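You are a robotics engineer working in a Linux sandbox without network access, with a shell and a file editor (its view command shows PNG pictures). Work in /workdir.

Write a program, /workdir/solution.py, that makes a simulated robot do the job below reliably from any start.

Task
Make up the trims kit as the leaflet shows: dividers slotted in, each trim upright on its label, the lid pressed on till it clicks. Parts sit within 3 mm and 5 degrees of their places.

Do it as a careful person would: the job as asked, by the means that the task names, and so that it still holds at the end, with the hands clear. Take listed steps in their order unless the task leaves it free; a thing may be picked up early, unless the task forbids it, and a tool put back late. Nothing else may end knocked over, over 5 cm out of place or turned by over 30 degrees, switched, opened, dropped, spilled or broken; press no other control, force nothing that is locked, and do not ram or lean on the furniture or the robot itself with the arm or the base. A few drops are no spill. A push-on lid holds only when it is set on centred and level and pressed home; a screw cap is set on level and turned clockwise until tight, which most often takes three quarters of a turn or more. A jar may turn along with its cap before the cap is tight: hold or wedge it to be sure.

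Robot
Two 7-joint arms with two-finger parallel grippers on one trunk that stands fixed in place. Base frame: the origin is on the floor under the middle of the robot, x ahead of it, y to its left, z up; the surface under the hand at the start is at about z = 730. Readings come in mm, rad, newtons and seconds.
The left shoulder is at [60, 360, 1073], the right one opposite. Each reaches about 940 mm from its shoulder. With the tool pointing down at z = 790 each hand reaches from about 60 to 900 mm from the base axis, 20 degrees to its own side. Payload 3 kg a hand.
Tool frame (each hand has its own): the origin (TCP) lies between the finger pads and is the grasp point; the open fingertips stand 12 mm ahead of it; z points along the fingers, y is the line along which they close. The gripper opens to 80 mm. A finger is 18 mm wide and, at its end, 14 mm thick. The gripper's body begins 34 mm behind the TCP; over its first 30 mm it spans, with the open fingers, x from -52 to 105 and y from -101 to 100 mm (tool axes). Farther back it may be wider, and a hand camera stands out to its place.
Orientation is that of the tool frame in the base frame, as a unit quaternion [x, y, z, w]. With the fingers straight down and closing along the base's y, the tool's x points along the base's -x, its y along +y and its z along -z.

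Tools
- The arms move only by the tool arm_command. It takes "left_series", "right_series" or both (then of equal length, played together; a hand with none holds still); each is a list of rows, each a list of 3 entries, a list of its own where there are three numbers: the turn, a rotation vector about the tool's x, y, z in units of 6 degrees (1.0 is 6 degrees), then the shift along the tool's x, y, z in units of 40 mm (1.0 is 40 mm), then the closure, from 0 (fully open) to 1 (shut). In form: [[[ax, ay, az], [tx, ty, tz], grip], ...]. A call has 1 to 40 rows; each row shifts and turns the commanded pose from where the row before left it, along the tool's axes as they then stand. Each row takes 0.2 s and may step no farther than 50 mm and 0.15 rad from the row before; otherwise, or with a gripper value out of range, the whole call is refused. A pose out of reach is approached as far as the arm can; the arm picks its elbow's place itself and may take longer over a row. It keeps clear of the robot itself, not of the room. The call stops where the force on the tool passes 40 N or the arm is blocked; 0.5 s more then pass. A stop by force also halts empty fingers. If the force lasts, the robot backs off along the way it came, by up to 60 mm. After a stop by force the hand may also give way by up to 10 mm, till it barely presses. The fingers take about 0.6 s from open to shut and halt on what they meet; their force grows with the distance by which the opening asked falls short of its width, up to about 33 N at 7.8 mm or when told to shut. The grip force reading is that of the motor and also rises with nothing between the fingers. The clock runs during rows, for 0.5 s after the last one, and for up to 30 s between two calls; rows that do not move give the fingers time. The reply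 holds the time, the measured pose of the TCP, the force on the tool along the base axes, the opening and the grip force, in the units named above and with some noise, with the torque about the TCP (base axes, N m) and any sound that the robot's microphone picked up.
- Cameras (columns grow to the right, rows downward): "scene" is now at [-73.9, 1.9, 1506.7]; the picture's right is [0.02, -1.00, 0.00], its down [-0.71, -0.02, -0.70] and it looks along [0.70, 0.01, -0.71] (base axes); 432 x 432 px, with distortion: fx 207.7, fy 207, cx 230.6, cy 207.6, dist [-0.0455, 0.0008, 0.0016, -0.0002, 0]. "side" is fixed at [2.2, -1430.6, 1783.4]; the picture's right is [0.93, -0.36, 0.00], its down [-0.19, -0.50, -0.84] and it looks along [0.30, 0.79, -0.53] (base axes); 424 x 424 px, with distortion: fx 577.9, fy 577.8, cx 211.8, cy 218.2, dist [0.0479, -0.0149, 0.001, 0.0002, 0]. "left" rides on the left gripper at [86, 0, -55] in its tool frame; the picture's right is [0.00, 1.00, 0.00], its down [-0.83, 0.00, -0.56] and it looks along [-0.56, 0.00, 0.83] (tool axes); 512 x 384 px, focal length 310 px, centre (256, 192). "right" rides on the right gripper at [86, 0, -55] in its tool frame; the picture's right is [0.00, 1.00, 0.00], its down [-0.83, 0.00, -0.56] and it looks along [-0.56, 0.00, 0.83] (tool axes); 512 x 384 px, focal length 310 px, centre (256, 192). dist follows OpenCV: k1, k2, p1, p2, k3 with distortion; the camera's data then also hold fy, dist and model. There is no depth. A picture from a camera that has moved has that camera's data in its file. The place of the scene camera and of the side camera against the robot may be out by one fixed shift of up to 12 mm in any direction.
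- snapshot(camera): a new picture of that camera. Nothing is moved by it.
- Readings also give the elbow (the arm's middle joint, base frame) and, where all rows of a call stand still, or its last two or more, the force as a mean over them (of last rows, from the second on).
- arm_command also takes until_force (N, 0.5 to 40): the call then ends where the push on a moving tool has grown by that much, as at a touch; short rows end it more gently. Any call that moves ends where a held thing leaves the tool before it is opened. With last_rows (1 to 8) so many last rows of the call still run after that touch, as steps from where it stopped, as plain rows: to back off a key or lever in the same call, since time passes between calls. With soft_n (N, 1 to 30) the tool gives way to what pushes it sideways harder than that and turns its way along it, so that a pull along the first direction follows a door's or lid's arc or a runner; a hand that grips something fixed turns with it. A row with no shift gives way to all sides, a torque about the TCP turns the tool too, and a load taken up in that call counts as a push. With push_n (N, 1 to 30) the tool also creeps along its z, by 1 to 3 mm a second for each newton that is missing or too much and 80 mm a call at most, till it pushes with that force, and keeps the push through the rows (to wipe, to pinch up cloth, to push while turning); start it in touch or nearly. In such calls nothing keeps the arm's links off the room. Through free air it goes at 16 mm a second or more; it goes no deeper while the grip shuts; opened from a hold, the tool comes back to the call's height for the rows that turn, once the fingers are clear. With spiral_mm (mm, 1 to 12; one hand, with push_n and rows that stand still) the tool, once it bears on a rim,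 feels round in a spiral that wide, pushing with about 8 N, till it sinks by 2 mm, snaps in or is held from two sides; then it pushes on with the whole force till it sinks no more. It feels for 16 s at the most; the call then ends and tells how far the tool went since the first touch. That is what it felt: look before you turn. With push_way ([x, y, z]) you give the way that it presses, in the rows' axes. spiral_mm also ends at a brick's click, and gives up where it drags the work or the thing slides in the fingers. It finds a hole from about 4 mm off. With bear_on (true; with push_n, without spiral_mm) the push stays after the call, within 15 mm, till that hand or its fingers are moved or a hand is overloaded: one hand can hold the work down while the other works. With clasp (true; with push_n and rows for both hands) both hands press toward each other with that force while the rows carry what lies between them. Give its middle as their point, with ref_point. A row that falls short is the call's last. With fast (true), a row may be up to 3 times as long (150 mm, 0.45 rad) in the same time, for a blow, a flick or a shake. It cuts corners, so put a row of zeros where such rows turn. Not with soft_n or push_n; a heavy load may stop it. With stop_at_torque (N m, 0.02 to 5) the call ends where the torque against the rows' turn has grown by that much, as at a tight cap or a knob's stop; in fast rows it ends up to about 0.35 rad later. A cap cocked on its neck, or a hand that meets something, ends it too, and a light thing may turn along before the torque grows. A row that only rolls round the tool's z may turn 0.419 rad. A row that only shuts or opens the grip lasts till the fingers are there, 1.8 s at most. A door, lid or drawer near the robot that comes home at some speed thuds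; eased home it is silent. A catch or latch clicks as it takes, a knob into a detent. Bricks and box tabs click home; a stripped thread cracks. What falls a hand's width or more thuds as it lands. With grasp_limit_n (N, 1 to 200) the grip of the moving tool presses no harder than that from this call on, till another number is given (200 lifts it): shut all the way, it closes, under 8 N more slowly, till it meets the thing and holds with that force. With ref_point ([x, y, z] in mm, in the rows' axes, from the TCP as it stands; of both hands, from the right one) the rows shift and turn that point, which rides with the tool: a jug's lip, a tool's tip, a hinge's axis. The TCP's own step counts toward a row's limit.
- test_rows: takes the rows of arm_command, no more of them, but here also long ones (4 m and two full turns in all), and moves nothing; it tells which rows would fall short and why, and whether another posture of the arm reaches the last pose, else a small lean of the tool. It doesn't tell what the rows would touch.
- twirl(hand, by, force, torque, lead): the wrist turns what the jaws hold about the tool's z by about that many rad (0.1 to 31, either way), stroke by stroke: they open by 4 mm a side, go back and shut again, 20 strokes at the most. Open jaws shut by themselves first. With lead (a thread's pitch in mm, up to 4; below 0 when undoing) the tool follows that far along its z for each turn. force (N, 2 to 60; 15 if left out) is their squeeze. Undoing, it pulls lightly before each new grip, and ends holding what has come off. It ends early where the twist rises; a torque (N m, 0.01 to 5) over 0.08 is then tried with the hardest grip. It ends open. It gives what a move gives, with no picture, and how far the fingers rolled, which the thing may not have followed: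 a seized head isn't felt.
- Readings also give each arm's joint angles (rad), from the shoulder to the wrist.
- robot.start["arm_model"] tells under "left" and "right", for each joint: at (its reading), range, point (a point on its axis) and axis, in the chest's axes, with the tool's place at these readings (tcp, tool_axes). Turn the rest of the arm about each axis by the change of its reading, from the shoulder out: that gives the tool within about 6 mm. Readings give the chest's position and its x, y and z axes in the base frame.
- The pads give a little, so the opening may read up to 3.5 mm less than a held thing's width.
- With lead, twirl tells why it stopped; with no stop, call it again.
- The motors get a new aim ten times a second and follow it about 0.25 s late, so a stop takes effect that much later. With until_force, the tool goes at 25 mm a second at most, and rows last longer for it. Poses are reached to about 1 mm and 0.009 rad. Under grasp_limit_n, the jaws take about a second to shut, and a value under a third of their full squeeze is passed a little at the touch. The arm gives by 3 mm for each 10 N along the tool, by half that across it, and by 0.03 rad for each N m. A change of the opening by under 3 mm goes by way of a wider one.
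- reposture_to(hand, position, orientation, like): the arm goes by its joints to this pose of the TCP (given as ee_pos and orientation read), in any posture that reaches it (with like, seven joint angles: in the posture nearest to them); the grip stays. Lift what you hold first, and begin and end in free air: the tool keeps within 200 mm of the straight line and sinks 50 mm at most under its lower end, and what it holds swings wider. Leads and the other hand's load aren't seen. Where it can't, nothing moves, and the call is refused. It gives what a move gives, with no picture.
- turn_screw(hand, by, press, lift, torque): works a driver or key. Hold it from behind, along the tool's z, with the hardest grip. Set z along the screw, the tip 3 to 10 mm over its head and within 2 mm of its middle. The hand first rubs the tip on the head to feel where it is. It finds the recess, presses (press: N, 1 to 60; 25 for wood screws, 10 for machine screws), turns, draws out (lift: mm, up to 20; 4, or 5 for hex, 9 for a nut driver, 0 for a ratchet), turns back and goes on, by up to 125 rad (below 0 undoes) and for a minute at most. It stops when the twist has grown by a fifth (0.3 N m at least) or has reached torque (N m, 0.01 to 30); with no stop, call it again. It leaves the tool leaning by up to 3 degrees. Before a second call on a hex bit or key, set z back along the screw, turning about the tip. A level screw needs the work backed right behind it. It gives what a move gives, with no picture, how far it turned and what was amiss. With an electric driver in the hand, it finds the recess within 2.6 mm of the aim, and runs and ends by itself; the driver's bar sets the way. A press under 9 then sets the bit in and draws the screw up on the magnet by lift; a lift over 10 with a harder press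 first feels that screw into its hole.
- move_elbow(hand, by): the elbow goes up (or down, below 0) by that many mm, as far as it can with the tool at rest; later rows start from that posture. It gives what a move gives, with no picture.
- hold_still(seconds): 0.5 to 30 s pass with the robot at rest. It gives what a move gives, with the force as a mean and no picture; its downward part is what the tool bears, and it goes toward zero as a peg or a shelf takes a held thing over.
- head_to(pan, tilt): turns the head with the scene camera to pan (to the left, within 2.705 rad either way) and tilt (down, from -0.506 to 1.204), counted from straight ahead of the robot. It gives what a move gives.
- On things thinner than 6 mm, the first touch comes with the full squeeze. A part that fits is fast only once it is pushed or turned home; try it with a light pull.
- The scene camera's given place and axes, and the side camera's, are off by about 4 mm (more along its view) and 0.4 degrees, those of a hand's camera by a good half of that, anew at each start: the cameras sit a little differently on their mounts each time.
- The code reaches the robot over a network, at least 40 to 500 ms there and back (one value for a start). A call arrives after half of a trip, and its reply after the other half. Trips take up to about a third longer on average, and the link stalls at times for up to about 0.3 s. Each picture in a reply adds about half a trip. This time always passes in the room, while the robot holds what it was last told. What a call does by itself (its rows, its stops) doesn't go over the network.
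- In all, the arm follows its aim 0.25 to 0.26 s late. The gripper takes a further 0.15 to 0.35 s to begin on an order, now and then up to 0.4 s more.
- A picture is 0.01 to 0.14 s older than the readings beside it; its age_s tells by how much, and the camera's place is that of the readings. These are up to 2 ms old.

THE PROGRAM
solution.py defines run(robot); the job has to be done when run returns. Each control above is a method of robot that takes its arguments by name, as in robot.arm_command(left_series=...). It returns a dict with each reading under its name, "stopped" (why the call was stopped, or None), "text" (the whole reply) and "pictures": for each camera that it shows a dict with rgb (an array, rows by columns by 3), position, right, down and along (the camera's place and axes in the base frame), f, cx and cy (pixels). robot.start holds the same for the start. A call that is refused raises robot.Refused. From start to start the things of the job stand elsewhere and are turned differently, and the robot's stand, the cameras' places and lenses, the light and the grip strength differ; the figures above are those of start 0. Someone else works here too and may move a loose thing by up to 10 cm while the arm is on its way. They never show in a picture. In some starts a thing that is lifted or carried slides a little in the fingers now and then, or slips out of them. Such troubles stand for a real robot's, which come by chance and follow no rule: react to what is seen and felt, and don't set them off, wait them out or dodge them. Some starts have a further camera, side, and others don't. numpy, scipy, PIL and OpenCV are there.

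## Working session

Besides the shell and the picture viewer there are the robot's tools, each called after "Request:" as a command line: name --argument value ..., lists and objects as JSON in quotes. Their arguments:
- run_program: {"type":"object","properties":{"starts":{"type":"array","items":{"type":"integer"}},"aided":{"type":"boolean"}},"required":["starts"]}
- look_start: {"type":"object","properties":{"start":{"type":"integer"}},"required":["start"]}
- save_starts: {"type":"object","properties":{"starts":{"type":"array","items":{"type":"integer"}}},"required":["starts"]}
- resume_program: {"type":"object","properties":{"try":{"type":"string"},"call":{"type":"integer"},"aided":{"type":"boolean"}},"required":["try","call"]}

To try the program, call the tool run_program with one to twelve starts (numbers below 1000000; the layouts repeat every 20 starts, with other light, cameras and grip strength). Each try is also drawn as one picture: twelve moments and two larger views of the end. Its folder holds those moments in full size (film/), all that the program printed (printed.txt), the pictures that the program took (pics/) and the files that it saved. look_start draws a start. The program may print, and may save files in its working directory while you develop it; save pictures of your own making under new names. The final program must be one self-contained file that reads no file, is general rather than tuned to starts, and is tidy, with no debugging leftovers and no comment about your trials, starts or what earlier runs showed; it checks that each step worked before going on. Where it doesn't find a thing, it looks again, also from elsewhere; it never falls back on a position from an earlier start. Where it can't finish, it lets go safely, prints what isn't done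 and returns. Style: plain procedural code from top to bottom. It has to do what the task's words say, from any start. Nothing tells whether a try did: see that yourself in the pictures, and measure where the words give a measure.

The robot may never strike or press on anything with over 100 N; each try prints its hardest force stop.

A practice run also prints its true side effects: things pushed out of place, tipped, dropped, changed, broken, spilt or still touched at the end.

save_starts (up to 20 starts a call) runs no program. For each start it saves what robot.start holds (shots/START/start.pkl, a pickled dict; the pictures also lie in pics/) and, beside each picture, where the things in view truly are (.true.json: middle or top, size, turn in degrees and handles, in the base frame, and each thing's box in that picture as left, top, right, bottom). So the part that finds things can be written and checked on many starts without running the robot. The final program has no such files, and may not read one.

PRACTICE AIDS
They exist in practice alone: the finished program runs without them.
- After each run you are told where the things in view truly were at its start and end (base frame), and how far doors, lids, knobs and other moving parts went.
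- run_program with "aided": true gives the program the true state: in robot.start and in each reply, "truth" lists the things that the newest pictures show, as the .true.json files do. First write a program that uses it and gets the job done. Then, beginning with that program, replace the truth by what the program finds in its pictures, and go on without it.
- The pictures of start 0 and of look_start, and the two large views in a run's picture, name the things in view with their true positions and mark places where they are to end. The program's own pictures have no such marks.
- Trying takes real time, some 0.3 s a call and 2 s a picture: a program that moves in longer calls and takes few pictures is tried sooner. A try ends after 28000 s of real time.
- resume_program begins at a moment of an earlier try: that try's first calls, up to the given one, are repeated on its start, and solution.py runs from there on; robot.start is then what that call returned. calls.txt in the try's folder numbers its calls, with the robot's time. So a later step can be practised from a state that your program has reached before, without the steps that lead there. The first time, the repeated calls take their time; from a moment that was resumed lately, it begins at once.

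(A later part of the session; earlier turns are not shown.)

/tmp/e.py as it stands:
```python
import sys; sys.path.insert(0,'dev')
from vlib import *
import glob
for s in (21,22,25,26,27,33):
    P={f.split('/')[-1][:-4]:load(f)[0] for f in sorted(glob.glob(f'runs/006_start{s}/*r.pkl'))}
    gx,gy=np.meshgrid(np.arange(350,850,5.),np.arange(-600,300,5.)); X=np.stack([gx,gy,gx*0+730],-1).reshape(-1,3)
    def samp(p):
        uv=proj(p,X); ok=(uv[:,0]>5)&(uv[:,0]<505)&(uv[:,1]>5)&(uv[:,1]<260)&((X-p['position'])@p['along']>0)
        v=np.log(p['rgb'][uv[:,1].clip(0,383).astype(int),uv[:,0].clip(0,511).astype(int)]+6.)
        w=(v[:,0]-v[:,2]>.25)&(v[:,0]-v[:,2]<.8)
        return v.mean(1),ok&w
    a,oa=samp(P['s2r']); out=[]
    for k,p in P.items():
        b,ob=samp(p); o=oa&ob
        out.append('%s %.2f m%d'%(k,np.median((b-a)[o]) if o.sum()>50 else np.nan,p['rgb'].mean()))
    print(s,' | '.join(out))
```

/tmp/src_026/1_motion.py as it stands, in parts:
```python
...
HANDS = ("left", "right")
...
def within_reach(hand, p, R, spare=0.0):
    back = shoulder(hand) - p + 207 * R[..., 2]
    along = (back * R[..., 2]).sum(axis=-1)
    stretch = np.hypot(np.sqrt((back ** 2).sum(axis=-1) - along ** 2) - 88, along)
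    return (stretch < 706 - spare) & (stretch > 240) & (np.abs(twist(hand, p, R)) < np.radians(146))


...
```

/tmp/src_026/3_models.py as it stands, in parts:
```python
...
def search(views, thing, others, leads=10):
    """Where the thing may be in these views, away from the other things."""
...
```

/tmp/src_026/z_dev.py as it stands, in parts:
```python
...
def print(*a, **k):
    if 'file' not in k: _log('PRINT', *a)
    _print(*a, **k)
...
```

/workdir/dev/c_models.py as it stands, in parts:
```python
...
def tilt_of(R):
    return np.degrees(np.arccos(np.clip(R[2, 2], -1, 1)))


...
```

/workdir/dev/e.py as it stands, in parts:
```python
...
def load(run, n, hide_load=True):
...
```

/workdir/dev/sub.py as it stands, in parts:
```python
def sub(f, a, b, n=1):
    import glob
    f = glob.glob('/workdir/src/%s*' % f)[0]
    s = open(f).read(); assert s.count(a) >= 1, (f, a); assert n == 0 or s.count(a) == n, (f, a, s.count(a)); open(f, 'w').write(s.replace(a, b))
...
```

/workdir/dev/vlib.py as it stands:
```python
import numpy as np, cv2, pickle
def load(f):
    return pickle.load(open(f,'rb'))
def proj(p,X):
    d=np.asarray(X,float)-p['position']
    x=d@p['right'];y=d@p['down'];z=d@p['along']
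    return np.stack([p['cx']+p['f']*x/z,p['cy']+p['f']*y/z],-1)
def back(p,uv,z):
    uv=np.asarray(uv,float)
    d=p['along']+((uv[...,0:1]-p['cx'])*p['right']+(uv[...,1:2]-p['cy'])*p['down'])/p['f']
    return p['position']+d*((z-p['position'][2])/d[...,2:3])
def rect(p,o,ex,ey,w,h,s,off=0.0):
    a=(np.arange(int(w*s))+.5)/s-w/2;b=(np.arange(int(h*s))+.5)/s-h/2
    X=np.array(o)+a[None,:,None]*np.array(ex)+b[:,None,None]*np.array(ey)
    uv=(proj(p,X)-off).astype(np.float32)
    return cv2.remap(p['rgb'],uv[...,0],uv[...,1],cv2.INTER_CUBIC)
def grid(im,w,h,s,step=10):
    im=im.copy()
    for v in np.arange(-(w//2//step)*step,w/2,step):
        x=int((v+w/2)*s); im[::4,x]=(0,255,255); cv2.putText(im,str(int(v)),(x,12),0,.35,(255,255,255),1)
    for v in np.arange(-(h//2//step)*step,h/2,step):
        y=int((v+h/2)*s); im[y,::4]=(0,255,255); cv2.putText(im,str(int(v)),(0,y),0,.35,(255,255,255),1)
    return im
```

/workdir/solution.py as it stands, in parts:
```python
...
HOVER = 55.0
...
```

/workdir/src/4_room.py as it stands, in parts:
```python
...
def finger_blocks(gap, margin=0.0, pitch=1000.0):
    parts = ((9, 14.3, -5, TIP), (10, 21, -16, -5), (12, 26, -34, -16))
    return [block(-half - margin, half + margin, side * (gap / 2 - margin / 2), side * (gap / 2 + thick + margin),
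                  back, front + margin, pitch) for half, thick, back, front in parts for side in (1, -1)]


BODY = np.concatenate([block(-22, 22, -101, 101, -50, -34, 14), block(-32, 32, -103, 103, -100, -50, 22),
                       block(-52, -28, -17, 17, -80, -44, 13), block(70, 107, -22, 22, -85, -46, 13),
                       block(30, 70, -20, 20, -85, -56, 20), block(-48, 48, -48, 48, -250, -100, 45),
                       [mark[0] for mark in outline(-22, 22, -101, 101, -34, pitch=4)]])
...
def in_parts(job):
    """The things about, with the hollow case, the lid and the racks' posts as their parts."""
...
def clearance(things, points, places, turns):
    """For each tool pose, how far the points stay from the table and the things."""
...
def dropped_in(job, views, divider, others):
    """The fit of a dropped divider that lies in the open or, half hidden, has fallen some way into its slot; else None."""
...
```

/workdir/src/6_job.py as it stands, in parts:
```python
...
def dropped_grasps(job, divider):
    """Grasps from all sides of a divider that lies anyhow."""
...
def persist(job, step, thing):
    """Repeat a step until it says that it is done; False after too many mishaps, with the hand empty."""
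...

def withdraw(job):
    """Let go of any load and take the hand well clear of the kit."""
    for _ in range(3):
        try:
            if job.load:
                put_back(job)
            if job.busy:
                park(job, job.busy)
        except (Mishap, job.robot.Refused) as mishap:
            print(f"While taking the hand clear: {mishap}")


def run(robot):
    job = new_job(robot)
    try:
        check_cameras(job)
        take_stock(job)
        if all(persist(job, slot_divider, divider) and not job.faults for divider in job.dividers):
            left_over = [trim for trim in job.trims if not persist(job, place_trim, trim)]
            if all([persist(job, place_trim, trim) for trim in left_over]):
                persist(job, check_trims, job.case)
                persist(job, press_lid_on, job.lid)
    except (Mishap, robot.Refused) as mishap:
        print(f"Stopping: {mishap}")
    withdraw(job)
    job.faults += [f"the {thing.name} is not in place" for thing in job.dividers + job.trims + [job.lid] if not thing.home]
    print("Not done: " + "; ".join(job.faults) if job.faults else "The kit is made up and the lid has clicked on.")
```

View /workdir/v/m1.png

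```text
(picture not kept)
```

```bash
cd /workdir; cat src/4_room.py
```

```text
# ---------------------------------------------------------------- keeping clear of things

def block(x0, x1, y0, y1, z0, z1, pitch=1000.0):
    """Points on the surface of a box; just its corners unless a pitch is given."""
    spans = ((x0, x1), (y0, y1), (z0, z1))
    grid = np.stack(np.meshgrid(*(np.linspace(a, b, 2 + int(abs(b - a) / pitch)) for a, b in spans)), axis=-1).reshape(-1, 3)
    return grid[(grid[:, :, None] == np.array(spans)).any(axis=(1, 2))]


def finger_blocks(gap, margin=0.0, pitch=1000.0):
    parts = ((9, 14.3, -5, TIP), (10, 21, -16, -5), (12, 26, -34, -16))
    return [block(-half - margin, half + margin, side * (gap / 2 - margin / 2), side * (gap / 2 + thick + margin),
                  back, front + margin, pitch) for half, thick, back, front in parts for side in (1, -1)]


BODY = np.concatenate([block(-22, 22, -101, 101, -50, -34, 14), block(-32, 32, -103, 103, -100, -50, 22),
                       block(-52, -28, -17, 17, -80, -44, 13), block(70, 107, -22, 22, -85, -46, 13),
                       block(30, 70, -20, 20, -85, -56, 20), block(-48, 48, -48, 48, -250, -100, 45),
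                       [mark[0] for mark in outline(-22, 22, -101, 101, -34, pitch=4)]])


def hand_points(gap, load=None):
    """Points on the hand and on what it holds, in the tool frame."""
    parts = [BODY, *finger_blocks(gap, pitch=8.0)]
    if load:
        (a, b, c) = load.thing.half
        parts.append(load.p + block(-a, a, -b, b, -c, c, max(a, b) / 5 + 6) @ load.R.T)
    return np.concatenate(parts)


def standing_about(job, *but):
    """The things outside the case whose place is known, other than these and the one in the hand."""
    left_out = (*but, job.load and job.load.thing)
    return [thing for thing in job.things
            if thing.p is not None and not thing.lost and not thing.home and all(thing is not one for one in left_out)]


def in_parts(job):
    """The things about, with the hollow case, the lid and the racks' posts as their parts."""
    boxes = [(job.case, (0, 0, -23), (125, 69, 3)), (job.lid, (0, 0, -8), (127.5, 71.5, 6)), (job.lid, (0, 0, 0), (30, 8, 14))]
    boxes += [(job.case, *wall) for side in (1, -1) for wall in (((0, 67 * side, 0), (125, 2.5, 26)), ((123 * side, 0, 0), (2.5, 69, 26)))]
    boxes += [(job.case, (one.slot[0], 0, 0), (2.5, 65, 20) if one.slot[1] else (121, 2.5, 20)) for one in job.dividers if one.home]
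    boxes += [(board, (x, y + side * span, 10), (8.5, 6, 6))
              for board in job.boards for (x, y), span in zip(RACK, (90, 40, 40, 40)) for side in (1, -1)]
    return standing_about(job, job.case, job.lid) + [
        SimpleNamespace(name="part", p=thing.p + thing.R @ middle, R=thing.R, half=np.array(half), shape=thing.shape)
        for thing, middle, half in boxes if thing.p is not None]


def clearance(things, points, places, turns):
    """For each tool pose, how far the points stay from the table and the things."""
    world = (places[:, None] + points @ turns.transpose(0, 2, 1)).astype(np.float32)
    room = world[..., 2].min(axis=1) - TABLE
    for thing in things:
        near = np.flatnonzero(distance_to(thing, places) < 260)
        low = world[near, :, 2].min(axis=0, initial=np.inf) < thing.p[2] + np.abs(thing.R[2]) @ thing.half + 45
        if low.any():
            room[near] = np.minimum(room[near], distance_to(thing, world[near][:, low]).min(axis=1))
    return room


def free_shift(points, others, margin, wanted):
    """The shortest wanted shift along the table that takes the points no closer to the others than the margin, or than they are."""
    gaps = sorted(((distance_to(other, points).min(), other) for other in others), key=lambda gap: gap[0])
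    for offset in sorted((np.array([x, y, 0.0]) for x in range(-200, 101, 10) for y in range(-200, 201, 10)), key=np.linalg.norm):
        swept = points + np.linspace(1, 0, 15, endpoint=False)[:, None, None] * offset
        if all(distance_to(other, swept).min() > min(margin, gap - 0.5) for gap, other in gaps if gap < 300) and wanted(offset):
            return offset
    return None


def take_turn(job, hand):
    """One hand works at a time; the other one gets out of its way."""
    if job.busy not in (None, hand):
        park(job, job.busy)
    job.busy = hand


def travel(job, hand, p, R):
    """Go up, across above everything and down to the pose."""
    take_turn(job, hand)
    start = tool(job, hand)
    load = job.load if job.load and job.load.hand == hand else None
    points = hand_points(gap_of(job, hand), load)
    for height in range(835, 1000, 25):
        over_start, over_goal = (np.r_[place[:2], max(height, place[2])] for place in (start[0], p))
        across = line(hand, (over_start, start[1]), (over_goal, R), 32.0 if load else 44.0)
        places, turns = (np.array(column) for column in zip(*across))
        lowest = (places[:, 2:] + turns[:, 2] @ points.T).min()
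        if lowest > RIM + 12 and clearance(standing_about(job), points, places, turns).min() > 12:
            break
    up = line(hand, start, (over_start, start[1]), 25.0) if over_start[2] > start[0][2] else []
    down = line(hand, (over_goal, R), (p, R), 25.0) if over_goal[2] > p[2] else []
    play(job, {hand: up + across + down})


def elbow_swing(job, hand):
    return abs(job.reply[hand + "_joint angles"][2])


def park(job, hand):
    """Take the hand aside and, if its elbow has wandered round, give the arm its easy posture again."""
    travel(job, hand, PARKED[hand], DOWN)
    if elbow_swing(job, hand) > 0.7 and np.linalg.norm(tool(job, hand)[0] - PARKED[hand]) < 50:
        with suppress(job.robot.Refused):
            job.reply = job.robot.reposture_to(hand=hand, position=PARKED[hand].tolist(), orientation=[0, 1, 0, 0], like=PARKED_JOINTS)
    job.busy = None


# ---------------------------------------------------------------- looking

def aim_view(job, view):
    """Give the view its camera's place, from the tool's pose and the camera's mount as far as it is known."""
    (p, R), mount = view.tool, job.mount[view.hand]
    view.eye = p + R @ (CAMERA_PLACE + mount[:3])
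    view.axes = CAMERA_AXES @ (R @ rotation(np.radians(mount[3:]))).T
    return view


def photograph(job, hand):
    picture = job.robot.snapshot(camera=hand)["pictures"][hand]
    rgb = np.asarray(picture["rgb"])
    return aim_view(job, SimpleNamespace(hand=hand, rgb=rgb, focal=picture["f"], centre=(np.array(rgb.shape[1::-1]) - 1) / 2,
                                         tool=tool(job, hand), gap=gap_of(job, hand)))


def prepare(job, view, target=None):
    """Make the picture ready for matching, without the fingers, their load and trims that may hide the target."""
    blockers = finger_blocks(view.gap, 2.5)
    if job.load and job.load.hand == view.hand and target is not job.load.thing:
        blockers += [job.load.p + corners @ job.load.R.T for corners in job.load.thing.opaque]
    blockers = [view.tool[0] + corners @ view.tool[1].T for corners in blockers]
    if target and not (job.load and target is job.load.thing):
        blockers += [hull_of(other) for other in standing_about(job, target) if other.shape.turned
                     and 30 < (other.p - view.eye) @ view.axes[2] < (target.p - view.eye) @ view.axes[2]]
    return hide(develop(view, job.wood[view.hand]), blockers)


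def look(job, hand, target=None):
    return prepare(job, photograph(job, hand), target)


def survey(job):
    """Pictures of the whole table from both hands."""
    if job.busy:
        park(job, job.busy)
    views = []
    for x, pitch, right_y, left_y in ((420, 15, -480, 160), (420, 15, -160, 480), (560, 10, 0, 570),
                                      (560, 10, -320, 280), (710, 0, -480, 160), (710, 0, -160, 480)):
        goals = {hand: (np.array([x, y, 985.0]), turned(Y, pitch) @ DOWN) for hand, y in zip(HANDS, (left_y, right_y))}
        play(job, {hand: line(hand, tool(job, hand), goal, 44.0) for hand, goal in goals.items()})
        views += [photograph(job, hand) for hand in HANDS]
    play(job, {hand: line(hand, tool(job, hand), (PARKED[hand], DOWN), 44.0) for hand in HANDS})
    for hand in HANDS:
        middles = [tones_of(view.rgb)[60:260, 60:450, 1:].reshape(-1, 2) for view in views if view.hand == hand]
        job.wood.setdefault(hand, np.median(np.concatenate(middles), axis=0))
    job.survey.clear()
    job.survey.extend(prepare(job, view) for view in views)
    return job.survey


def look_at(job, hand, target, distance, wrist=0.0, slant=15.0):
    """A picture of the target from about that far, with the wrist turned and the sight line slanted by about so many degrees."""
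    leans = np.radians([(a, b) for a in range(-36, 37, 9) for b in range(-36, 37, 9) if np.hypot(a, b) < 42])
    options = [(attitude(easy_yaw(hand, target) + np.radians(wrist * share), lean), distance + more,
                (1 - share) * 90 + np.degrees(np.linalg.norm(lean)) * 0.6 + more / 4)
               for lean in leans for share in (1, 0.6, 0) for more in (0, 50, 110)]
    turns, distances, cost = (np.array(column) for column in zip(*options))
    sight = turns @ CAMERA_AXES[2]
    places = target - sight * distances[:, None] - turns @ CAMERA_PLACE
    cost += np.abs(np.degrees(np.arccos(-sight[:, 2])) - slant)
    usable = np.flatnonzero(within_reach(hand, places, turns, 10) & (places[:, 2] > RIM + 55) & (places[:, 2] < 1030))
    points = hand_points(gap_of(job, hand), job.load if job.load and job.load.hand == hand else None)
    for i in usable[np.argsort(cost[usable])][:40]:
        if clearance(standing_about(job), points, places[i:i + 1], turns[i:i + 1])[0] > 30 and arm_can(job, hand, [(places[i], turns[i])]):
            travel(job, hand, places[i], turns[i])
            return [look(job, hand)]
    return []


def convincing(job, views, thing, fit, doubt=0.0):
    """Whether the fit is good, and no trim of the same make has tones that suit it better; `doubt` is what its tones may fall short."""
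    rivals = [match(views, other.shape, fit.p[None], fit.R[None], 0)[1][0] - doubt for other in job.things
              if other is not thing and other.shape.turned and np.array_equal(other.half, thing.half)]
    return (fit.edges > 0.36 and fit.tones > max([0.22 - doubt * fit.edges] + rivals) and fit.share > 0.12
            and (not thing.shape.turned or outline_share(views, thing, fit) > 0.75))


def off_board(job, p):
    """How far p lies beyond the nearest board's edge, below zero over the board, and the way out across that edge."""
    steps = []
    for board in (board for board in job.boards if board.p is not None):
        local = ((p - board.p) @ board.R)[:2]
        beyond = np.abs(local) - board.half[:2]
        steps.append((beyond.max(), board.R[:, beyond.argmax()] * np.sign(local[beyond.argmax()])))
    return min(steps, key=lambda step: step[0], default=(np.inf, X))


def borne_out(job, thing, fit):
    """False if the fit has the lid cut into the case, or a trim tilted or at the wrong height where it has only one level to rest on."""
    if thing is job.lid:
        return distance_to(job.case, fit.p + block(-125, 125, -69, 69, -3, -3, 20) @ fit.R.T).min() > -4
    if not thing.shape.turned or any(board.p is None for board in job.boards):
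        return True
    beyond = off_board(job, fit.p)[0]
    level = BOARD if beyond < 0 else TABLE
    return abs(beyond) < 25 or any(abs(tilt_of(fit.R) - tilt) < 4 and abs(fit.p[2] - level - height) < 2 for tilt, height in thing.rests)


def groove_at_top(views, tin, p, R):
    """By how much more the views show the tin's groove near its top than near its foot."""
    return np.subtract(*match(showing(views, tin, p), tin.groove, np.array([p, p]), R @ turned(X, (0, 180)), 0)[0])


def ends_swapped(job, trim, views, p, R):
    """Whether a fit has taken the trim's foot for its top. A lying tin shows that by its groove, a standing one does not.

    Of two like ends the top is the same as before, else the one away from a board that the trim toppled off, else the nearer one."""
    tilt_before = 0 if trim.R is None else tilt_of(trim.R)
    if trim.groove:
        return groove_at_top(views, trim, p, R) < 0 if tilt_of(R) > 60 else tilt_before > 135
    beyond, outward = off_board(job, p)
    top = trim.R[:, 2] if tilt_before > 60 else outward if 0 < beyond < 60 else -p
    return trim.two_ended and tilt_of(R) > 60 and R[:2, 2] @ top[:2] < 0


def finds(job, thing, views):
    """Where the thing may be in these views, away from the known things that it cannot stand on."""
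    may_lie_on = job.case if thing is job.lid and thing.lost else None
    others = [other for other in standing_about(job, thing, may_lie_on) if (other.name == "board") == (thing.name == "board")]
    return sorted(search(views, thing, others), key=lambda fit: -fit.quality)


def recognise(job, thing, views):
    """Bring the thing's pose up to date from these views, wherever it is in them; False if it isn't there."""
    def best():
        return max(fits, key=lambda fit: fit.quality * (1 if borne_out(job, thing, fit) else 0.7))

    near = showing(views, thing, thing.p) if thing.p is not None and not thing.lost else []
    fits = [fit for fit in refit(near, thing, (thing.p, thing.R)) if convincing(job, near, thing, fit, 0.1)] if near else []
    if not fits or np.linalg.norm(best().p - thing.p) > (6 if thing.shape.turned else 2.5):
        fits += [fit for fit in finds(job, thing, views) if convincing(job, showing(views, thing, fit.p), thing, fit)]
    if not fits:
        return False
    if thing is job.lid:
        # One view leaves the lid's height and tilt unsure, so earlier ones count too while it has not moved.
        unmoved = near and np.linalg.norm(best().p - thing.p) < 6 and abs(best().R[:, 0] @ thing.R[:, 1]) < 0.035
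        job.lid_views = showing(job.lid_views + views if unmoved else views, thing, best().p)
        if unmoved:
            fits = refit(job.lid_views, thing, (thing.p, thing.R))
    p, R = best().p, best().R
    if thing.shape.turned and ends_swapped(job, thing, views, p, R):
        R = R @ turned(X, 180)
    thing.p, thing.R, thing.lost = p, R, False
    return True


def find_again(job, hand, thing):
    """Look for a thing that isn't where it was: round its last place, all over the table, and closely at the likeliest find."""
    def seen_near(p, by):
        return p is not None and any(recognise(job, thing, look_at(job, by, p, 310, wrist, 33)) for wrist in (0, 100, -100))

    thing.lost = True
    if not (seen_near(thing.p, hand) or recognise(job, thing, survey(job))
            or any(seen_near(fit.p, nearest_hand(fit)) for fit in finds(job, thing, job.survey)[:1])):
        raise Mishap(f"the {thing.name} is nowhere to be seen")


def in_case(job, x, y, z):
    return np.r_[(job.case.p + job.case.R @ (x, y, 0))[:2], z]


def seat_of(job, divider):
    return in_case(job, divider.slot[0], 0, CASE_FLOOR + 20), job.case.R @ turned(Z, divider.slot[1])


def dropped_in(job, views, divider, others):
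    """The fit of a dropped divider that lies in the open or, half hidden, has fallen some way into its slot; else None."""
    for reach in (120, 200):
        fit = search_dropped(views, divider, others, reach)
        if fit and fit.edges > 0.62 and fit.tones > 0.3 and fit.share > 0.7:
            return fit
    p, R = seat_of(job, divider)
    fits = [polish(views, divider.shape, (p, R), (1, 1, 1, 0, 0, 1)), polish(views, divider.sides, (p + 20 * Z, R), (3, 2, 2, 3, 2, 2), R)]
    return max((fit for fit in fits if fit.quality > 0.14), key=lambda fit: fit.quality, default=None)


def find_dropped(job, divider):
    """Find a dropped divider in views from three sides: round its last place, the case and the likeliest find on the whole table."""
    others = [one for one in job.dividers if one.p is not None and not one.lost]
    for place in [divider.p] * (divider.p is not None) + [job.case.p, None]:
        divider.p = job.case.p if place is None else place
        if place is None:
            divider.p = getattr(search_dropped(survey(job), divider, others, 900), "p", divider.p)
        views = [view for wrist in (0, 100, -100) for view in look_at(job, nearest_hand(divider), divider.p, 300, wrist, 30)]
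        recognise(job, job.case, views)
        fit = dropped_in(job, views, divider, others)
        if fit:
            divider.p, divider.R = fit.p, fit.R
            return
    raise Mishap(f"the {divider.name} is nowhere to be seen")


def calibrate(job, views, tolerance):
    """Work out how each camera sits on its hand, from how the case appears in these views; False if they do not agree."""
    case, sights = job.case, []
    for view in showing(views, case, case.p):
        fit = polish([view], case.shape, (case.p, case.R), (4, 4, 4, 0.4, 0.4, 0.8), blurs=(3,) * 4 + (2,) * 4 + (1,) * 4 + (0,) * 12)
        if fit.share > 0.5 and fit.edges > 0.55:
            sights.append((view, view.axes @ (fit.p - view.eye), view.axes @ fit.R, fit.share * 220 / np.linalg.norm(fit.p - view.eye)))

    def misfit(unknowns):
        job.mount = dict(zip(HANDS, unknowns[:12].reshape(2, 6)))
        p, R = case.p + np.r_[unknowns[12:14], 0], turned(Z, unknowns[14]) @ case.R
        errors = [0.2 * unknowns[:12] / np.tile(np.repeat([2.5, 0.25], 3), 2)]
        for view, seen_p, seen_R, weight in sights:
            aim_view(job, view)
            errors += [weight * (view.eye + seen_p @ view.axes - p), weight * np.degrees(rotvec(view.axes.T @ seen_R @ R.T)) * (1, 1, 2)]
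        return np.concatenate(errors)

    counts = [sum(view.hand == hand and not any(view is old for old in job.survey) for view, *_ in sights) for hand in HANDS]
    if min(counts) < 1 or sum(counts) < 4:
        return False
    solved = least_squares(misfit, np.zeros(15)).x
    errors = misfit(solved)[12:]
    case.p, case.R = case.p + np.r_[solved[12:14], 0], turned(Z, solved[14]) @ case.R
    for view in job.survey:
        aim_view(job, view)
    return np.abs(errors).max() < tolerance


def check_cameras(job):
    """Survey the table, take the likeliest find for the case, and calibrate the cameras on it from several sides."""
    for tolerance in (1.0, 1.3, 1.7, 2.2):
        job.mount = {hand: np.zeros(6) for hand in HANDS}
        fit = max(search(survey(job), job.case, []), key=lambda one: one.quality, default=None)
        if fit:
            job.case.p, job.case.R = fit.p, fit.R
            recognise(job, job.leaflet, job.survey)
            views = [view for hand in HANDS for wrist in (100, 0, -100) for view in look_at(job, hand, fit.p - 20 * Z, 220, wrist * SIDE[hand])]
            if calibrate(job, job.survey + views, tolerance):
                return
    raise Mishap("the cameras could not be checked against the case")


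def find_in_rack(job, divider, place):
    """Whether the survey shows the divider at that place of a rack on one of the boards."""
    for board in job.boards:
        if board.p is not None:
            p, R = board.p + board.R @ (*place, 24), board.R @ turned(Z, 90)
            if match(showing(job.survey, divider, p), divider.shape, p[None], R[None], 1)[0][0] > 0.22:
                divider.p, divider.R = p, R
                return True
    return False


def take_stock(job):
    """Find everything on the table in the latest survey, the plainest things first."""
    job.lid_views = []
    for thing in (job.case, job.leaflet, job.lid, *job.boards):
        recognise(job, thing, job.survey)
    for divider, place in zip(job.dividers, RACK):
        if not divider.home and not divider.lost and not find_in_rack(job, divider, place):
            recognise(job, divider, job.survey)
    missed = [thing for thing in job.things if thing.shape.turned and not thing.home and not recognise(job, thing, job.survey)]
    for trim in missed:
        recognise(job, trim, job.survey)
```

```bash
cd /workdir; cat > dev/d16.py <<'EOF'
import sys; sys.path.insert(0,'/workdir/dev')
import e
from e import *
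job, v = load('045_start141', 29)
d = job.dividers[1]
views = [load('045_start141', n)[1] for n in (29,30,31)]
d.lost = True
others = [one for one in job.dividers if one.p is not None and not one.lost]
fit = dropped_in(job, views, d, others); d.p, d.R = fit.p, fit.R
print(d.p, d.R.round(2).tolist(), job.case.p)
opts = dropped_grasps(job, d)
print(len(opts))
def rooms(obst):
    places, turns, gaps, sinks = (np.array([getattr(o, k) for o in opts]) for k in ("p","R","gap","sink"))
    sunk = places + sinks[:, None] / 2 * turns[..., 2]
    reach = np.array([[h in o.hands for o in opts] & within_reach(h, places, turns) & within_reach(h, places - HOVER*turns[...,2], turns) for h in HANDS])
    f = np.zeros(len(opts)); b = f.copy()
    for gap in np.unique(gaps):
        some = np.flatnonzero(gaps == gap)
        f[some] = clearance(obst, np.concatenate(finger_blocks(gap, pitch=8.0)), places[some], turns[some])
        b[some] = clearance(obst, BODY, sunk[some], turns[some])
    return reach.any(0), f, b
for label, obst in (('all', in_parts(job)), ('no dividers', [o for o in in_parts(job) if 'divider' not in o.name]), ('none', [])):
    r, f, b = rooms(obst)
    m = np.minimum(f, b)
    print(label, 'reach', r.sum(), 'free', (m > 2).sum(), 'both', (r & (m > 2)).sum())
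    for i in np.argsort(-(m - 100 * ~r))[:5]:
        o = opts[i]; print('   ', o.p, 'endwise', o.endwise, 'direct', o.direct, 'gap', round(o.gap), 'lean', round(float(tilt_of(-o.R))), 'f', round(f[i],1), 'b', round(b[i],1), r[i])
EOF
python3 dev/d16.py
```

```text
[ 653.  -228.   752.8] [[-0.59, -0.55, 0.59], [0.8, -0.41, 0.43], [0.01, 0.73, 0.69]] [677.6 -43.8 756. ]
592
all reach 456 free 0 both 0
    [ 636.4 -207.9  758.7] endwise True direct False gap 43 lean 13 f 0.3 b 14.5 True
    [ 636.4 -207.9  758.7] endwise True direct False gap 43 lean 13 f 0.3 b 14.5 True
    [ 643.8 -218.   758.7] endwise True direct False gap 43 lean 13 f 0.2 b 18.2 True
    [ 643.8 -218.   758.7] endwise True direct False gap 43 lean 13 f 0.2 b 18.2 True
    [ 636.4 -207.9  758.7] endwise True direct False gap 49 lean 13 f -0.4 b 14.5 True
no dividers reach 456 free 6 both 6
    [ 686.6 -251.8  769.6] endwise False direct False gap 23 lean 17 f 2.2 b 8.7 True
    [ 686.6 -251.8  769.6] endwise False direct True gap 23 lean 17 f 2.2 b 8.7 True
    [ 686.6 -251.8  769.6] endwise False direct True gap 23 lean 17 f 2.2 b 8.7 True
    [ 686.6 -251.8  769.6] endwise False direct False gap 23 lean 17 f 2.2 b 8.7 True
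    [ 694.3 -262.2  769.5] endwise False direct False gap 23 lean 17 f 2.1 b 17.3 True
none reach 456 free 350 both 338
    [ 632.5 -178.5  770.1] endwise False direct False gap 17 lean 17 f 21.5 b 43.7 True
    [ 632.5 -178.5  770.1] endwise False direct False gap 17 lean 17 f 21.5 b 43.7 True
    [ 640.2 -189.   770. ] endwise False direct True gap 17 lean 17 f 21.4 b 43.6 True
    [ 640.2 -189.   770. ] endwise False direct False gap 17 lean 17 f 21.4 b 43.6 True
    [ 640.2 -189.   770. ] endwise False direct False gap 17 lean 17 f 21.4 b 43.6 True
```

```bash
cd /workdir; cat > dev/order.py <<'EOF'
import glob,re
order=['needle','blue','red','white','tin','orange','yellow','black']
for f in sorted(glob.glob('runs/0[2-4]*/log.txt')):
    seq=[]
    for l in open(f):
        m=re.search(r'PLACE_TRIM (.*)',l)
        if m:
            n=m.group(1).strip()
            if not seq or seq[-1]!=n: seq.append(n)
    if len(seq)!=len(set(seq)):
        res=[l.strip()[:60] for l in open(f) if 'RESULT' in l]
        print(f, [s[:9] for s in seq], res)
EOF
python3 dev/order.py; grep -n "KIT" -A10 src/3_models.py | head -30; cat src/z_dev.py
```

```text
12:KIT = [("needle tube", "tube", "green", 3, 1), ("blue spool", "spool", "blue", 2, 1),
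13-       ("red spool", "spool", "red", 1, 1), ("white spool", "spool", "white", 0, 1),
14-       ("press stud tin", "tin", "grey", 3, -1), ("orange button pot", "pot", "orange", 2, -1),
15-       ("size label roll", "roll", "yellow", 1, -1), ("elastic roll", "roll", "black", 0, -1)]
16-SPARES = [("pink spool", "spool", "pink"), ("purple button pot", "pot", "purple")]
17-# Radius, height, height of the cap, radii of the foot, the body and the top face, and circles drawn on that face.
18-MAKES = {"spool": (14, 38, 2.1, 14, 13.3, 14.1, (3.2,)), "tube": (12, 39, 9.4, 10.3, 11.2, 11.8, ()),
19-         "pot": (17, 36, 6.2, 14.7, 16.2, 17, (11,)), "roll": (17, 30, 0, 17, 17, 17, (5.8, 8)),
20-         "tin": (17, 28, 8.5, 16.1, 16.7, 15.9, ())}
21-
22-
--
70:    for _, _, colour, column, row in KIT:
71-        x, y = (column - 1.5) * 61.05, row * 33.85
72-        edges += outline(x - 24.9, x + 24.9, y - 25.65, y + 25.65, -19.6, pitch=16 if slots else 8)
73-        spots += [((x + a, y + b, -19.6), Z, colour) for a in (-15, 15) for b in (-17, 0)]
74-    for x, yaw in slots:
75-        along, across = (118 * X, Y) if yaw == 0 else (62 * Y, X)
76-        ends = [np.array([x, 0, 20]) + side * along for side in (1, -1)]
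77-        edges += [mark for side in (1.6, -1.6) for mark in edge(ends[0] + side * across, ends[1] + side * across, pitch=9)]
78-        spots += [(mark[0], Z, "cream") for mark in edge(*ends, pitch=20)]
79-    return model(edges, spots)
80-


# ================= development hooks
import pickle, time, os
np.set_printoptions(suppress=True, precision=1, linewidth=200)
_LIMIT = 1500; _T0 = time.time()
_D = SimpleNamespace(n=0, job=None, truth={}, depth=0, f=open('log.txt', 'w', buffering=1))
def _log(*a): print('%5.0f' % (_D.job.reply['t'] if _D.job else 0), ' ' * _D.depth, *a, file=_D.f)
def _true(name, p, R=None):
    key = {'case': 'trims case', 'lid': 'trims case lid', 'board': 'trims kit parts board'}.get(name, name)
    c = [t for t in _D.truth.get('now', []) if (key == t['name'] or (name != 'case' and key in t['name']))]
    if not c or p is None: return ''
    t = min(c, key=lambda t: np.linalg.norm(p - t['centre']))
    if R is not None: return 'TRUE %s tilt %s' % (R.T @ (t['centre'] - p), t['tilt'])
    return 'ERR %s tilt %s yaw %s' % (p - t['centre'], t['tilt'], t['yaw'])
def _wrap(name, after=None, before=None):
    fn = globals()[name]
    def w(*a, **k):
        if before: before(*a, **k)
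        _D.depth += bool(before)
        try: r = fn(*a, **k)
        finally: _D.depth -= bool(before)
        if after: after(r, *a, **k)
        return r
    globals()[name] = w
def _yaw(R): return np.degrees(np.arctan2(R[1, 0], R[0, 0]))
def _newjob(job, robot):
    _D.job = job
    class Spy:
        start = robot.start; Refused = robot.Refused
        def __getattr__(self, n):
            def call(**k):
                r = getattr(robot, n)(**k)
                if r.get('t', 0) > _LIMIT: raise RuntimeError('dev time limit')
                if n == 'snapshot': _D.truth['now'] = r.get('truth') or []; _D.truth.setdefault('all', []).extend(_D.truth['now'])
                if n == 'reposture_to': _log('REPOSTURE', k['hand'], r[k['hand'] + '_joint angles'], r['stopped'])
                if n == 'test_rows' and 'fall short' in r['text']: _log('TEST', r['text'][:200])
                if n == 'arm_command':
                    x = [l for l in r['text'].split('\n') if not l.startswith(('left_', 'right_', 'chest', 'head', 't:')) and 'joints allow' not in l and 'stops so far' not in l and 'by as much as was asked' not in l]
                    if x: _log('REPLY', x)
                    if r['stopped']: h = 'left' if 'left_series' in k else 'right'; _log('stop', h, r[h + '_ee_pos'], r[h + '_force'], 'gap', r[h + '_finger_gap'])
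                return r
            return call
    job.robot = Spy()
_wrap('new_job', _newjob)
def _photo(v, job, hand):
    _D.n += 1; v.n = _D.n
    L = job.load
    pickle.dump(dict(jpg=cv2.imencode('.png', v.rgb)[1], hand=hand, focal=v.focal, tool=v.tool, gap=v.gap, truth=_D.truth['now'], mount=job.mount, wood=dict(job.wood),
        load=L and (L.hand, L.thing.name, L.p, L.R), things=[(t.name, t.p, t.R, t.home) for t in job.things]), open('v%03d.pkl' % _D.n, 'wb'))
_wrap('photograph', _photo)
_F = {}
def _conv(r, job, views, thing, fit, *a): _F.setdefault(id(thing), []).append((-fit.quality, 'e%.2f t%.2f s%.2f%s' % (fit.edges, fit.tones, fit.share, '' if r else ' x')))
_wrap('convincing', _conv)
def _rec(r, job, thing, views):
    if len(views) > 1: _D.truth['now'] = _D.truth['all'][:400]
    _log('see', thing.name, [v.n for v in views][:2], r, thing.p, '' if thing.p is None else 'tilt %.0f yaw %.1f' % (tilt_of(thing.R), _yaw(thing.R)), [x[1] for x in sorted(_F.pop(id(thing), []))[:2]], _true(thing.name, thing.p))
_wrap('recognise', _rec)
_wrap('calibrate', lambda r, job, *a: _log('mount', r, {h: np.round(m, 2).tolist() for h, m in job.mount.items()}, job.case.p))
_wrap('best_plan', lambda r, job, o, *a, **k: _log('plan', len(o), r and (r.hand, r.p, 'lean %.0f gap %.0f cost %.0f' % (tilt_of(-r.R), r.gap, r.cost), 'direct' * r.direct, 'endwise' * r.endwise, 'onward' * r.to_hand_over)))
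def _pitch(R): return np.degrees(np.arctan2(-R[0, 2], -R[2, 2]))
_wrap('grasp', lambda r, job, t, g: _log('held', t.name, 'ENDWISE' * g.endwise, gap_of(job, g.hand), job.load.p, 'pitch %.1f' % _pitch(job.load.R)))
_P = []
_wrap('polish', lambda r, *a, **k: (_P.append(r), _P.__delitem__(slice(0, -3))))
def _feel0(job, v): _D.was = job.load.p, job.load.R
def _feel(r, job, v):
    L = job.load; p, R = v.tool; tr = _true(L.thing.name, p + R @ _D.was[0], R)
    if not L.thing.shape.turned: return _log('inhand', v.n, tr)
    f = max(_P, key=lambda one: one.merit + 0.08 * (one is _P[0]))
    _log('inhand', v.n, _D.was[0], 'pitch %.1f' % _pitch(_D.was[1]), 'SEEN', R.T @ (f.p - p) - _D.was[0], '%.1f m%.2f' % (_pitch(R.T @ f.R) - _pitch(_D.was[1]), f.merit), 'TAKEN' * (L.p is not _D.was[0]), 'gap', v.gap, tr)
_wrap('feel_load', _feel, _feel0)
_wrap('travel', lambda r, job, hand, p, R: (elbow_swing(job, hand) > 1.0 or np.linalg.norm(tool(job, hand)[0] - p) > 4) and _log('JOINTS', hand, job.reply[hand + '_joint angles'], 'short', tool(job, hand)[0] - p))
_wrap('let_go', None, lambda job, gap: _log('let go', tool(job, job.load.hand)[0], 'gap %.1f -> %.1f' % (gap_of(job, job.load.hand), gap), job.reply[job.load.hand + '_force']))
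_wrap('off_label', lambda r, job, t, views, *a: _log('off', t.name, [v.n for v in views], r, _true(t.name, cell_of(job, t, CASE_FLOOR + t.half[2]) + (0 if r is None else r))))
_wrap('fingertips_onto', lambda r, job, hand, top, *f: _log('fingertips', top, '%.1f' % r))
for _n in ('retrieve', 'hand_over', 'slot_divider', 'place_trim', 'press_lid_on', 'find_again', 'set_down', 'put_back', 'check_trims', 'slide_case', 'feel_for_seat', 'drag_clear'):
    _wrap(_n, None, (lambda n: lambda job, *a: _log(n.upper(), *[getattr(x, 'name', '') for x in a], 'cpu %.0f wall %.0f' % (time.process_time(), time.time() - _T0)))(_n))
_wrap('search_dropped', lambda f, views, d, *a: _log('dropped', [v.n for v in views][:3], a[1], f and (f.p, 'e%.2f t%.2f s%.2f tilt %.0f' % (f.edges, f.tones, f.share, tilt_of(f.R)), _true(d.name, f.p))))
_wrap('dropped_in', lambda f, job, views, d, *a: _log('dropped_in', f and (f.p, 'e%.2f t%.2f s%.2f tilt %.0f' % (f.edges, f.tones, f.share, tilt_of(f.R)), _true(d.name, f.p))))
_print = print
def print(*a, **k):
    if 'file' not in k: _log('PRINT', *a)
    _print(*a, **k)
def _result(r, job):
    T = job.robot.snapshot(camera='scene').get('truth') or []
    c = [t for t in T if t['name'] == 'trims case']
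    if not c or job.case.R is None: return _log('RESULT no truth')
    cp = np.array(c[0]['centre']); out = []
    yaw = _yaw(job.case.R); yaw += np.clip((c[0]['yaw'] - yaw + 90) % 180 - 90 - np.clip((c[0]['yaw'] - yaw + 90) % 180 - 90, -0.5, 0.5), -90, 90)
    Rc = turned(Z, yaw)
    want = [(d.name, (d.slot[0], 0, 0)) for d in job.dividers] + [(t.name, (CELL_X[t.cell[0]], CELL_Y * t.cell[1], t.half[2] - 20)) for t in job.trims] + [('case lid', (0, 0, 33))]
    for name, w in want:
        e = min(((np.linalg.norm((t['centre'] - cp) @ Rc - w), t['tilt']) for t in T if name in t['name']), default=(99, 99))
        out.append((round(float(e[0]), 1), e[1], name))
    _log('RESULT', 'OK' if all(e < 3 and t < 5 for e, t, _ in out) else 'BAD', sorted(out)[::-1][:3], 'tilt', max(o[1] for o in out))
_wrap('withdraw', _result)
```

```bash
cd /workdir; cp -r src backup/src_045; cat dev/sub.py; python3 - <<'EOF'
import sys; sys.path.insert(0,'dev')
from sub import *
sub('6', '''def withdraw(job):''', '''def see_through(job, step, things):
    """Do one step of the leaflet with all its things; any that fail get another turn once the others are out of the way."""
    left_over = [thing for thing in things if not persist(job, step, thing)]
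    return all([persist(job, step, thing) for thing in left_over]) and not job.faults


def withdraw(job):''')
sub('6', '''        if all(persist(job, slot_divider, divider) and not job.faults for divider in job.dividers):
            left_over = [trim for trim in job.trims if not persist(job, place_trim, trim)]
            if all([persist(job, place_trim, trim) for trim in left_over]):
                persist(job, check_trims, job.case)
                persist(job, press_lid_on, job.lid)
''', '''        if (see_through(job, slot_divider, job.dividers[:1]) and see_through(job, slot_divider, job.dividers[1:])
                and see_through(job, place_trim, job.trims[:4]) and see_through(job, place_trim, job.trims[4:])):
            persist(job, check_trims, job.case)
            persist(job, press_lid_on, job.lid)
''')
EOF
cat dev/slips.py; cat dev/x9.py; cat src/1_motion.py
```

```text
def sub(f, a, b, n=1):
    import glob
    f = glob.glob('/workdir/src/%s*' % f)[0]
    s = open(f).read(); assert s.count(a) >= 1, (f, a); assert n == 0 or s.count(a) == n, (f, a, s.count(a)); open(f, 'w').write(s.replace(a, b))
def between(f, a, b, new):
    import glob
    f = glob.glob('/workdir/src/%s*' % f)[0]
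    s = open(f).read(); i = s.index(a); j = s.index(b, i + 1) if b else len(s); open(f, 'w').write(s[:i] + new + s[j:])
import glob,re,os,sys
for d in sorted(glob.glob('/workdir/runs/0*')):
    if os.path.basename(d)<(sys.argv[1] if len(sys.argv)>1 else '0') or not os.path.exists(d+'/log.txt'): continue
    L=open(d+'/log.txt').read().split('\n')
    held=0; out=[]; last=None; slid=[]
    for i,l in enumerate(L):
        m=re.match(r'\s*(\d+)\s+held (.*?)\s+(ENDWISE )?([\d.]+) \[(.*?)\]',l)
        if m: held+=1; last=(int(m.group(1)),m.group(2),m.group(5).split()[-1])
        if 'slipped out' in l and last and not any('EMULATED' in x for x in L[i-3:i]):
            r=[re.search(r'row (\d+)',x) for x in L[i-3:i] if 'left the tool' in x]
            out.append('#%d %s z%s +%ds r%s'%(held,last[1].split()[-1],last[2],int(l.split()[0])-last[0],r[0].group(1) if r and r[0] else '?'))
        m=re.search(r'inhand.*TRUE \[(.*?)\]',l)
        if m:
            v=[float(x) for x in m.group(1).split()]
            if max(map(abs,v))>2.5: slid.append('#%d:%.0f'%(held,max(v,key=abs)))
    if held>=8: print(os.path.basename(d),held,'OUT' if out else '',out or '',slid or '')
def run(robot):
    job = new_job(robot)
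    rng = np.random.default_rng(int(abs(robot.start['left_force'][0] * 1000 + robot.start['left_ee_pos'][0] * 10)))
    check_cameras(job)
    take_stock(job)
    for i, d in enumerate(job.dividers):
        _SLIP.row = int(rng.integers(4, 13))
        if not persist(job, slot_divider, d) or job.faults:
            _log('FAILED', i)
            break
    else:
        _SLIP.row = int(rng.integers(4, 16))
        _log('LID', persist(job, press_lid_on, job.lid))
    withdraw(job)
_print = lambda *a, **k: k and __builtins__['print'](*a, **k) if isinstance(__builtins__, dict) else k and __builtins__.print(*a, **k)
"""Make up the trims kit: slot the dividers in, stand each trim on its label and press the lid on."""
from contextlib import suppress
from itertools import product
from types import SimpleNamespace

import cv2
import numpy as np
from scipy.optimize import least_squares
from scipy.spatial.transform import Rotation

cv2.setNumThreads(1)

# Lengths are in mm. A pose is a place and a 3 x 3 rotation, in the base frame unless said otherwise.
X, Y, Z = np.eye(3)
CHANCE = np.random.default_rng(0)
TABLE = 730.0
HANDS = ("left", "right")
SIDE = {"left": 1, "right": -1}
TIP = 12.5
DOWN = np.diag([-1.0, 1.0, -1.0])
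PARKED = {hand: np.array([420.0, 520.0 * SIDE[hand], 970.0]) for hand in HANDS}
PARKED_JOINTS = [-0.42, -0.3, 0.0, 2.6, 0.0, 0.85, -0.42]
CAMERA_PLACE = np.array([86.0, 0.0, -55.0])
CAMERA_AXES = np.array([[0, 1, 0], [-0.8262, 0, -0.5634], [-0.5634, 0, 0.8262]])


class Mishap(Exception):
    """A step went wrong; it may be tried again."""


# ---------------------------------------------------------------- moving the arms

def rotation(vector):
    return Rotation.from_rotvec(vector).as_matrix()


def rotvec(R):
    return Rotation.from_matrix(R).as_rotvec()


def turned(axis, degrees):
    return rotation(np.multiply.outer(np.radians(degrees), axis))


def degrees_between(R, other):
    return np.degrees(np.arccos(np.clip(((R * other).sum(axis=(-2, -1)) - 1) / 2, -1, 1)))


def attitude(yaw, lean=(0.0, 0.0)):
    """The tool pointing down, turned about the vertical and then leant about a level axis; in radians."""
    return rotation([lean[0], lean[1], 0]) @ rotation(yaw * Z) @ DOWN


def yaw_and_lean(R):
    up = -R[..., 2]
    lean = np.cross(Z, up) / np.sinc(np.arccos(up[..., 2:].clip(-1, 1)) / np.pi)
    flat = rotation(-lean) @ R @ DOWN
    return np.arctan2(flat[..., 1, 0], flat[..., 0, 0]), lean[..., :2]


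def shoulder(hand):
    return np.array([60.0, 360.0 * SIDE[hand], 1073.0])


def easy_yaw(hand, p):
    """The yaw that leaves the wrist in the middle of its travel."""
    out = p - shoulder(hand)
    return np.arctan2(out[..., 1], out[..., 0]) - SIDE[hand] * np.pi / 4


def twist(hand, p, R):
    return (yaw_and_lean(R)[0] - easy_yaw(hand, p) + np.pi) % (2 * np.pi) - np.pi


def within_reach(hand, p, R, spare=0.0):
    back = shoulder(hand) - p + 207 * R[..., 2]
    along = (back * R[..., 2]).sum(axis=-1)
    stretch = np.hypot(np.sqrt((back ** 2).sum(axis=-1) - along ** 2) - 88, along)
    return (stretch < 706 - spare) & (stretch > 240) & (np.abs(twist(hand, p, R)) < np.radians(146))


def tool(job, hand):
    return np.array(job.reply[hand + "_ee_pos"], float), Rotation.from_quat(job.reply[hand + "_orientation"]).as_matrix()


def gap_of(job, hand):
    return job.reply[hand + "_finger_gap"]


def line(hand, start, goal, step=35.0, turn=0.135):
    """Poses along a straight line, easing in and out, that turn the wrist the way that it has room to go."""
    (yaw0, lean0), (yaw1, lean1) = ((easy_yaw(hand, p) + twist(hand, p, R), yaw_and_lean(R)[1]) for p, R in (start, goal))
    shift = goal[0] - start[0]
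    count = int(max(np.linalg.norm(shift) / step, np.hypot(yaw1 - yaw0, 1.1 * np.linalg.norm(lean1 - lean0)) / turn)) + 1
    shares = np.r_[0.4, np.ones(count), 0.5, 0.15] if count > 2 else np.ones(count)
    return [(start[0] + s * shift, attitude(yaw0 + s * (yaw1 - yaw0), lean0 + s * (lean1 - lean0)))
            for s in np.cumsum(shares) / shares.sum()]


def rows_for(job, hand, poses):
    return [[(np.degrees(rotvec(R0.T @ R1)) / 6).tolist(), (R0.T @ (p1 - p0) / 40).tolist(), job.grip[hand]]
            for (p0, R0), (p1, R1) in zip([tool(job, hand)] + poses, poses)]


def play(job, paths, **options):
    """Run each hand along its poses. False if the options' feeling for a touch ended the move."""
    series = {hand: rows_for(job, hand, poses) for hand, poses in paths.items()}
    count = max(len(rows) for rows in series.values())
    for hand, rows in series.items():
        rows += [[[0, 0, 0], [0, 0, 0], job.grip[hand]]] * (count - len(rows))
    for first in range(0, count, 40):
        job.reply = job.robot.arm_command(**{hand + "_series": rows[first:first + 40] for hand, rows in series.items()}, **options)
        job.clicked |= any(word in job.reply["text"].partition("heard")[2] for word in ("snap", "click"))
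        check_load(job)
        if job.reply["stopped"] and options:
            return False
        if job.reply["stopped"]:
            raise Mishap(job.reply["stopped"])
    return True


def check_load(job):
    """Notice when the fingers have lost what they held; it is then looked for a little way back along the carry."""
    load = job.load
    if load and gap_of(job, load.hand) < 0.5 * load.width:
        job.load = None
        (here, R), thing = tool(job, load.hand), load.thing
        back = (load.plan.p - here)[:2]
        thing.p = np.r_[here[:2] + back * 80 / max(80, np.linalg.norm(back)), TABLE + thing.half[2]]
        thing.R, thing.rests, thing.lost = R @ load.R, thing.rests_after_fall, True
        with suppress(Mishap):
            set_gap(job, load.hand, load.width)
        raise Mishap(f"the {thing.name} slipped out of the fingers")


def glide(job, hand, p, R, step=25.0, **options):
    return play(job, {hand: line(hand, tool(job, hand), (p, R), step)}, **options)


def shift(job, hand, by, step=20.0, **options):
    p, R = tool(job, hand)
    return glide(job, hand, p + by, R, step, **options)


def steer(job, hand, p, R, **options):
    """Go to a near pose and take out what the arm is then still off by."""
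    for _ in range(4):
        here = tool(job, hand)
        if np.linalg.norm(p - here[0]) < 0.45 and degrees_between(R, here[1]) < 0.25:
            break
        if not glide(job, hand, p, R, 5.0 if options else 15.0, **options):
            return False
    return True


def set_gap(job, hand, gap):
    grip = float(np.clip(1 - gap / 80, 0, 1))
    if grip != job.grip[hand]:
        job.grip[hand] = grip
        play(job, {hand: [tool(job, hand)]})


def arm_can(job, hand, poses):
    """Ask the robot whether the hand can go through these poses from where it is."""
    take_turn(job, hand)
    path = [step for a, b in zip([tool(job, hand)] + poses, poses) for step in line(hand, a, b, 400.0, 1.2)]
    return "fall short" not in job.robot.test_rows(**{hand + "_series": rows_for(job, hand, path)})["text"]
```

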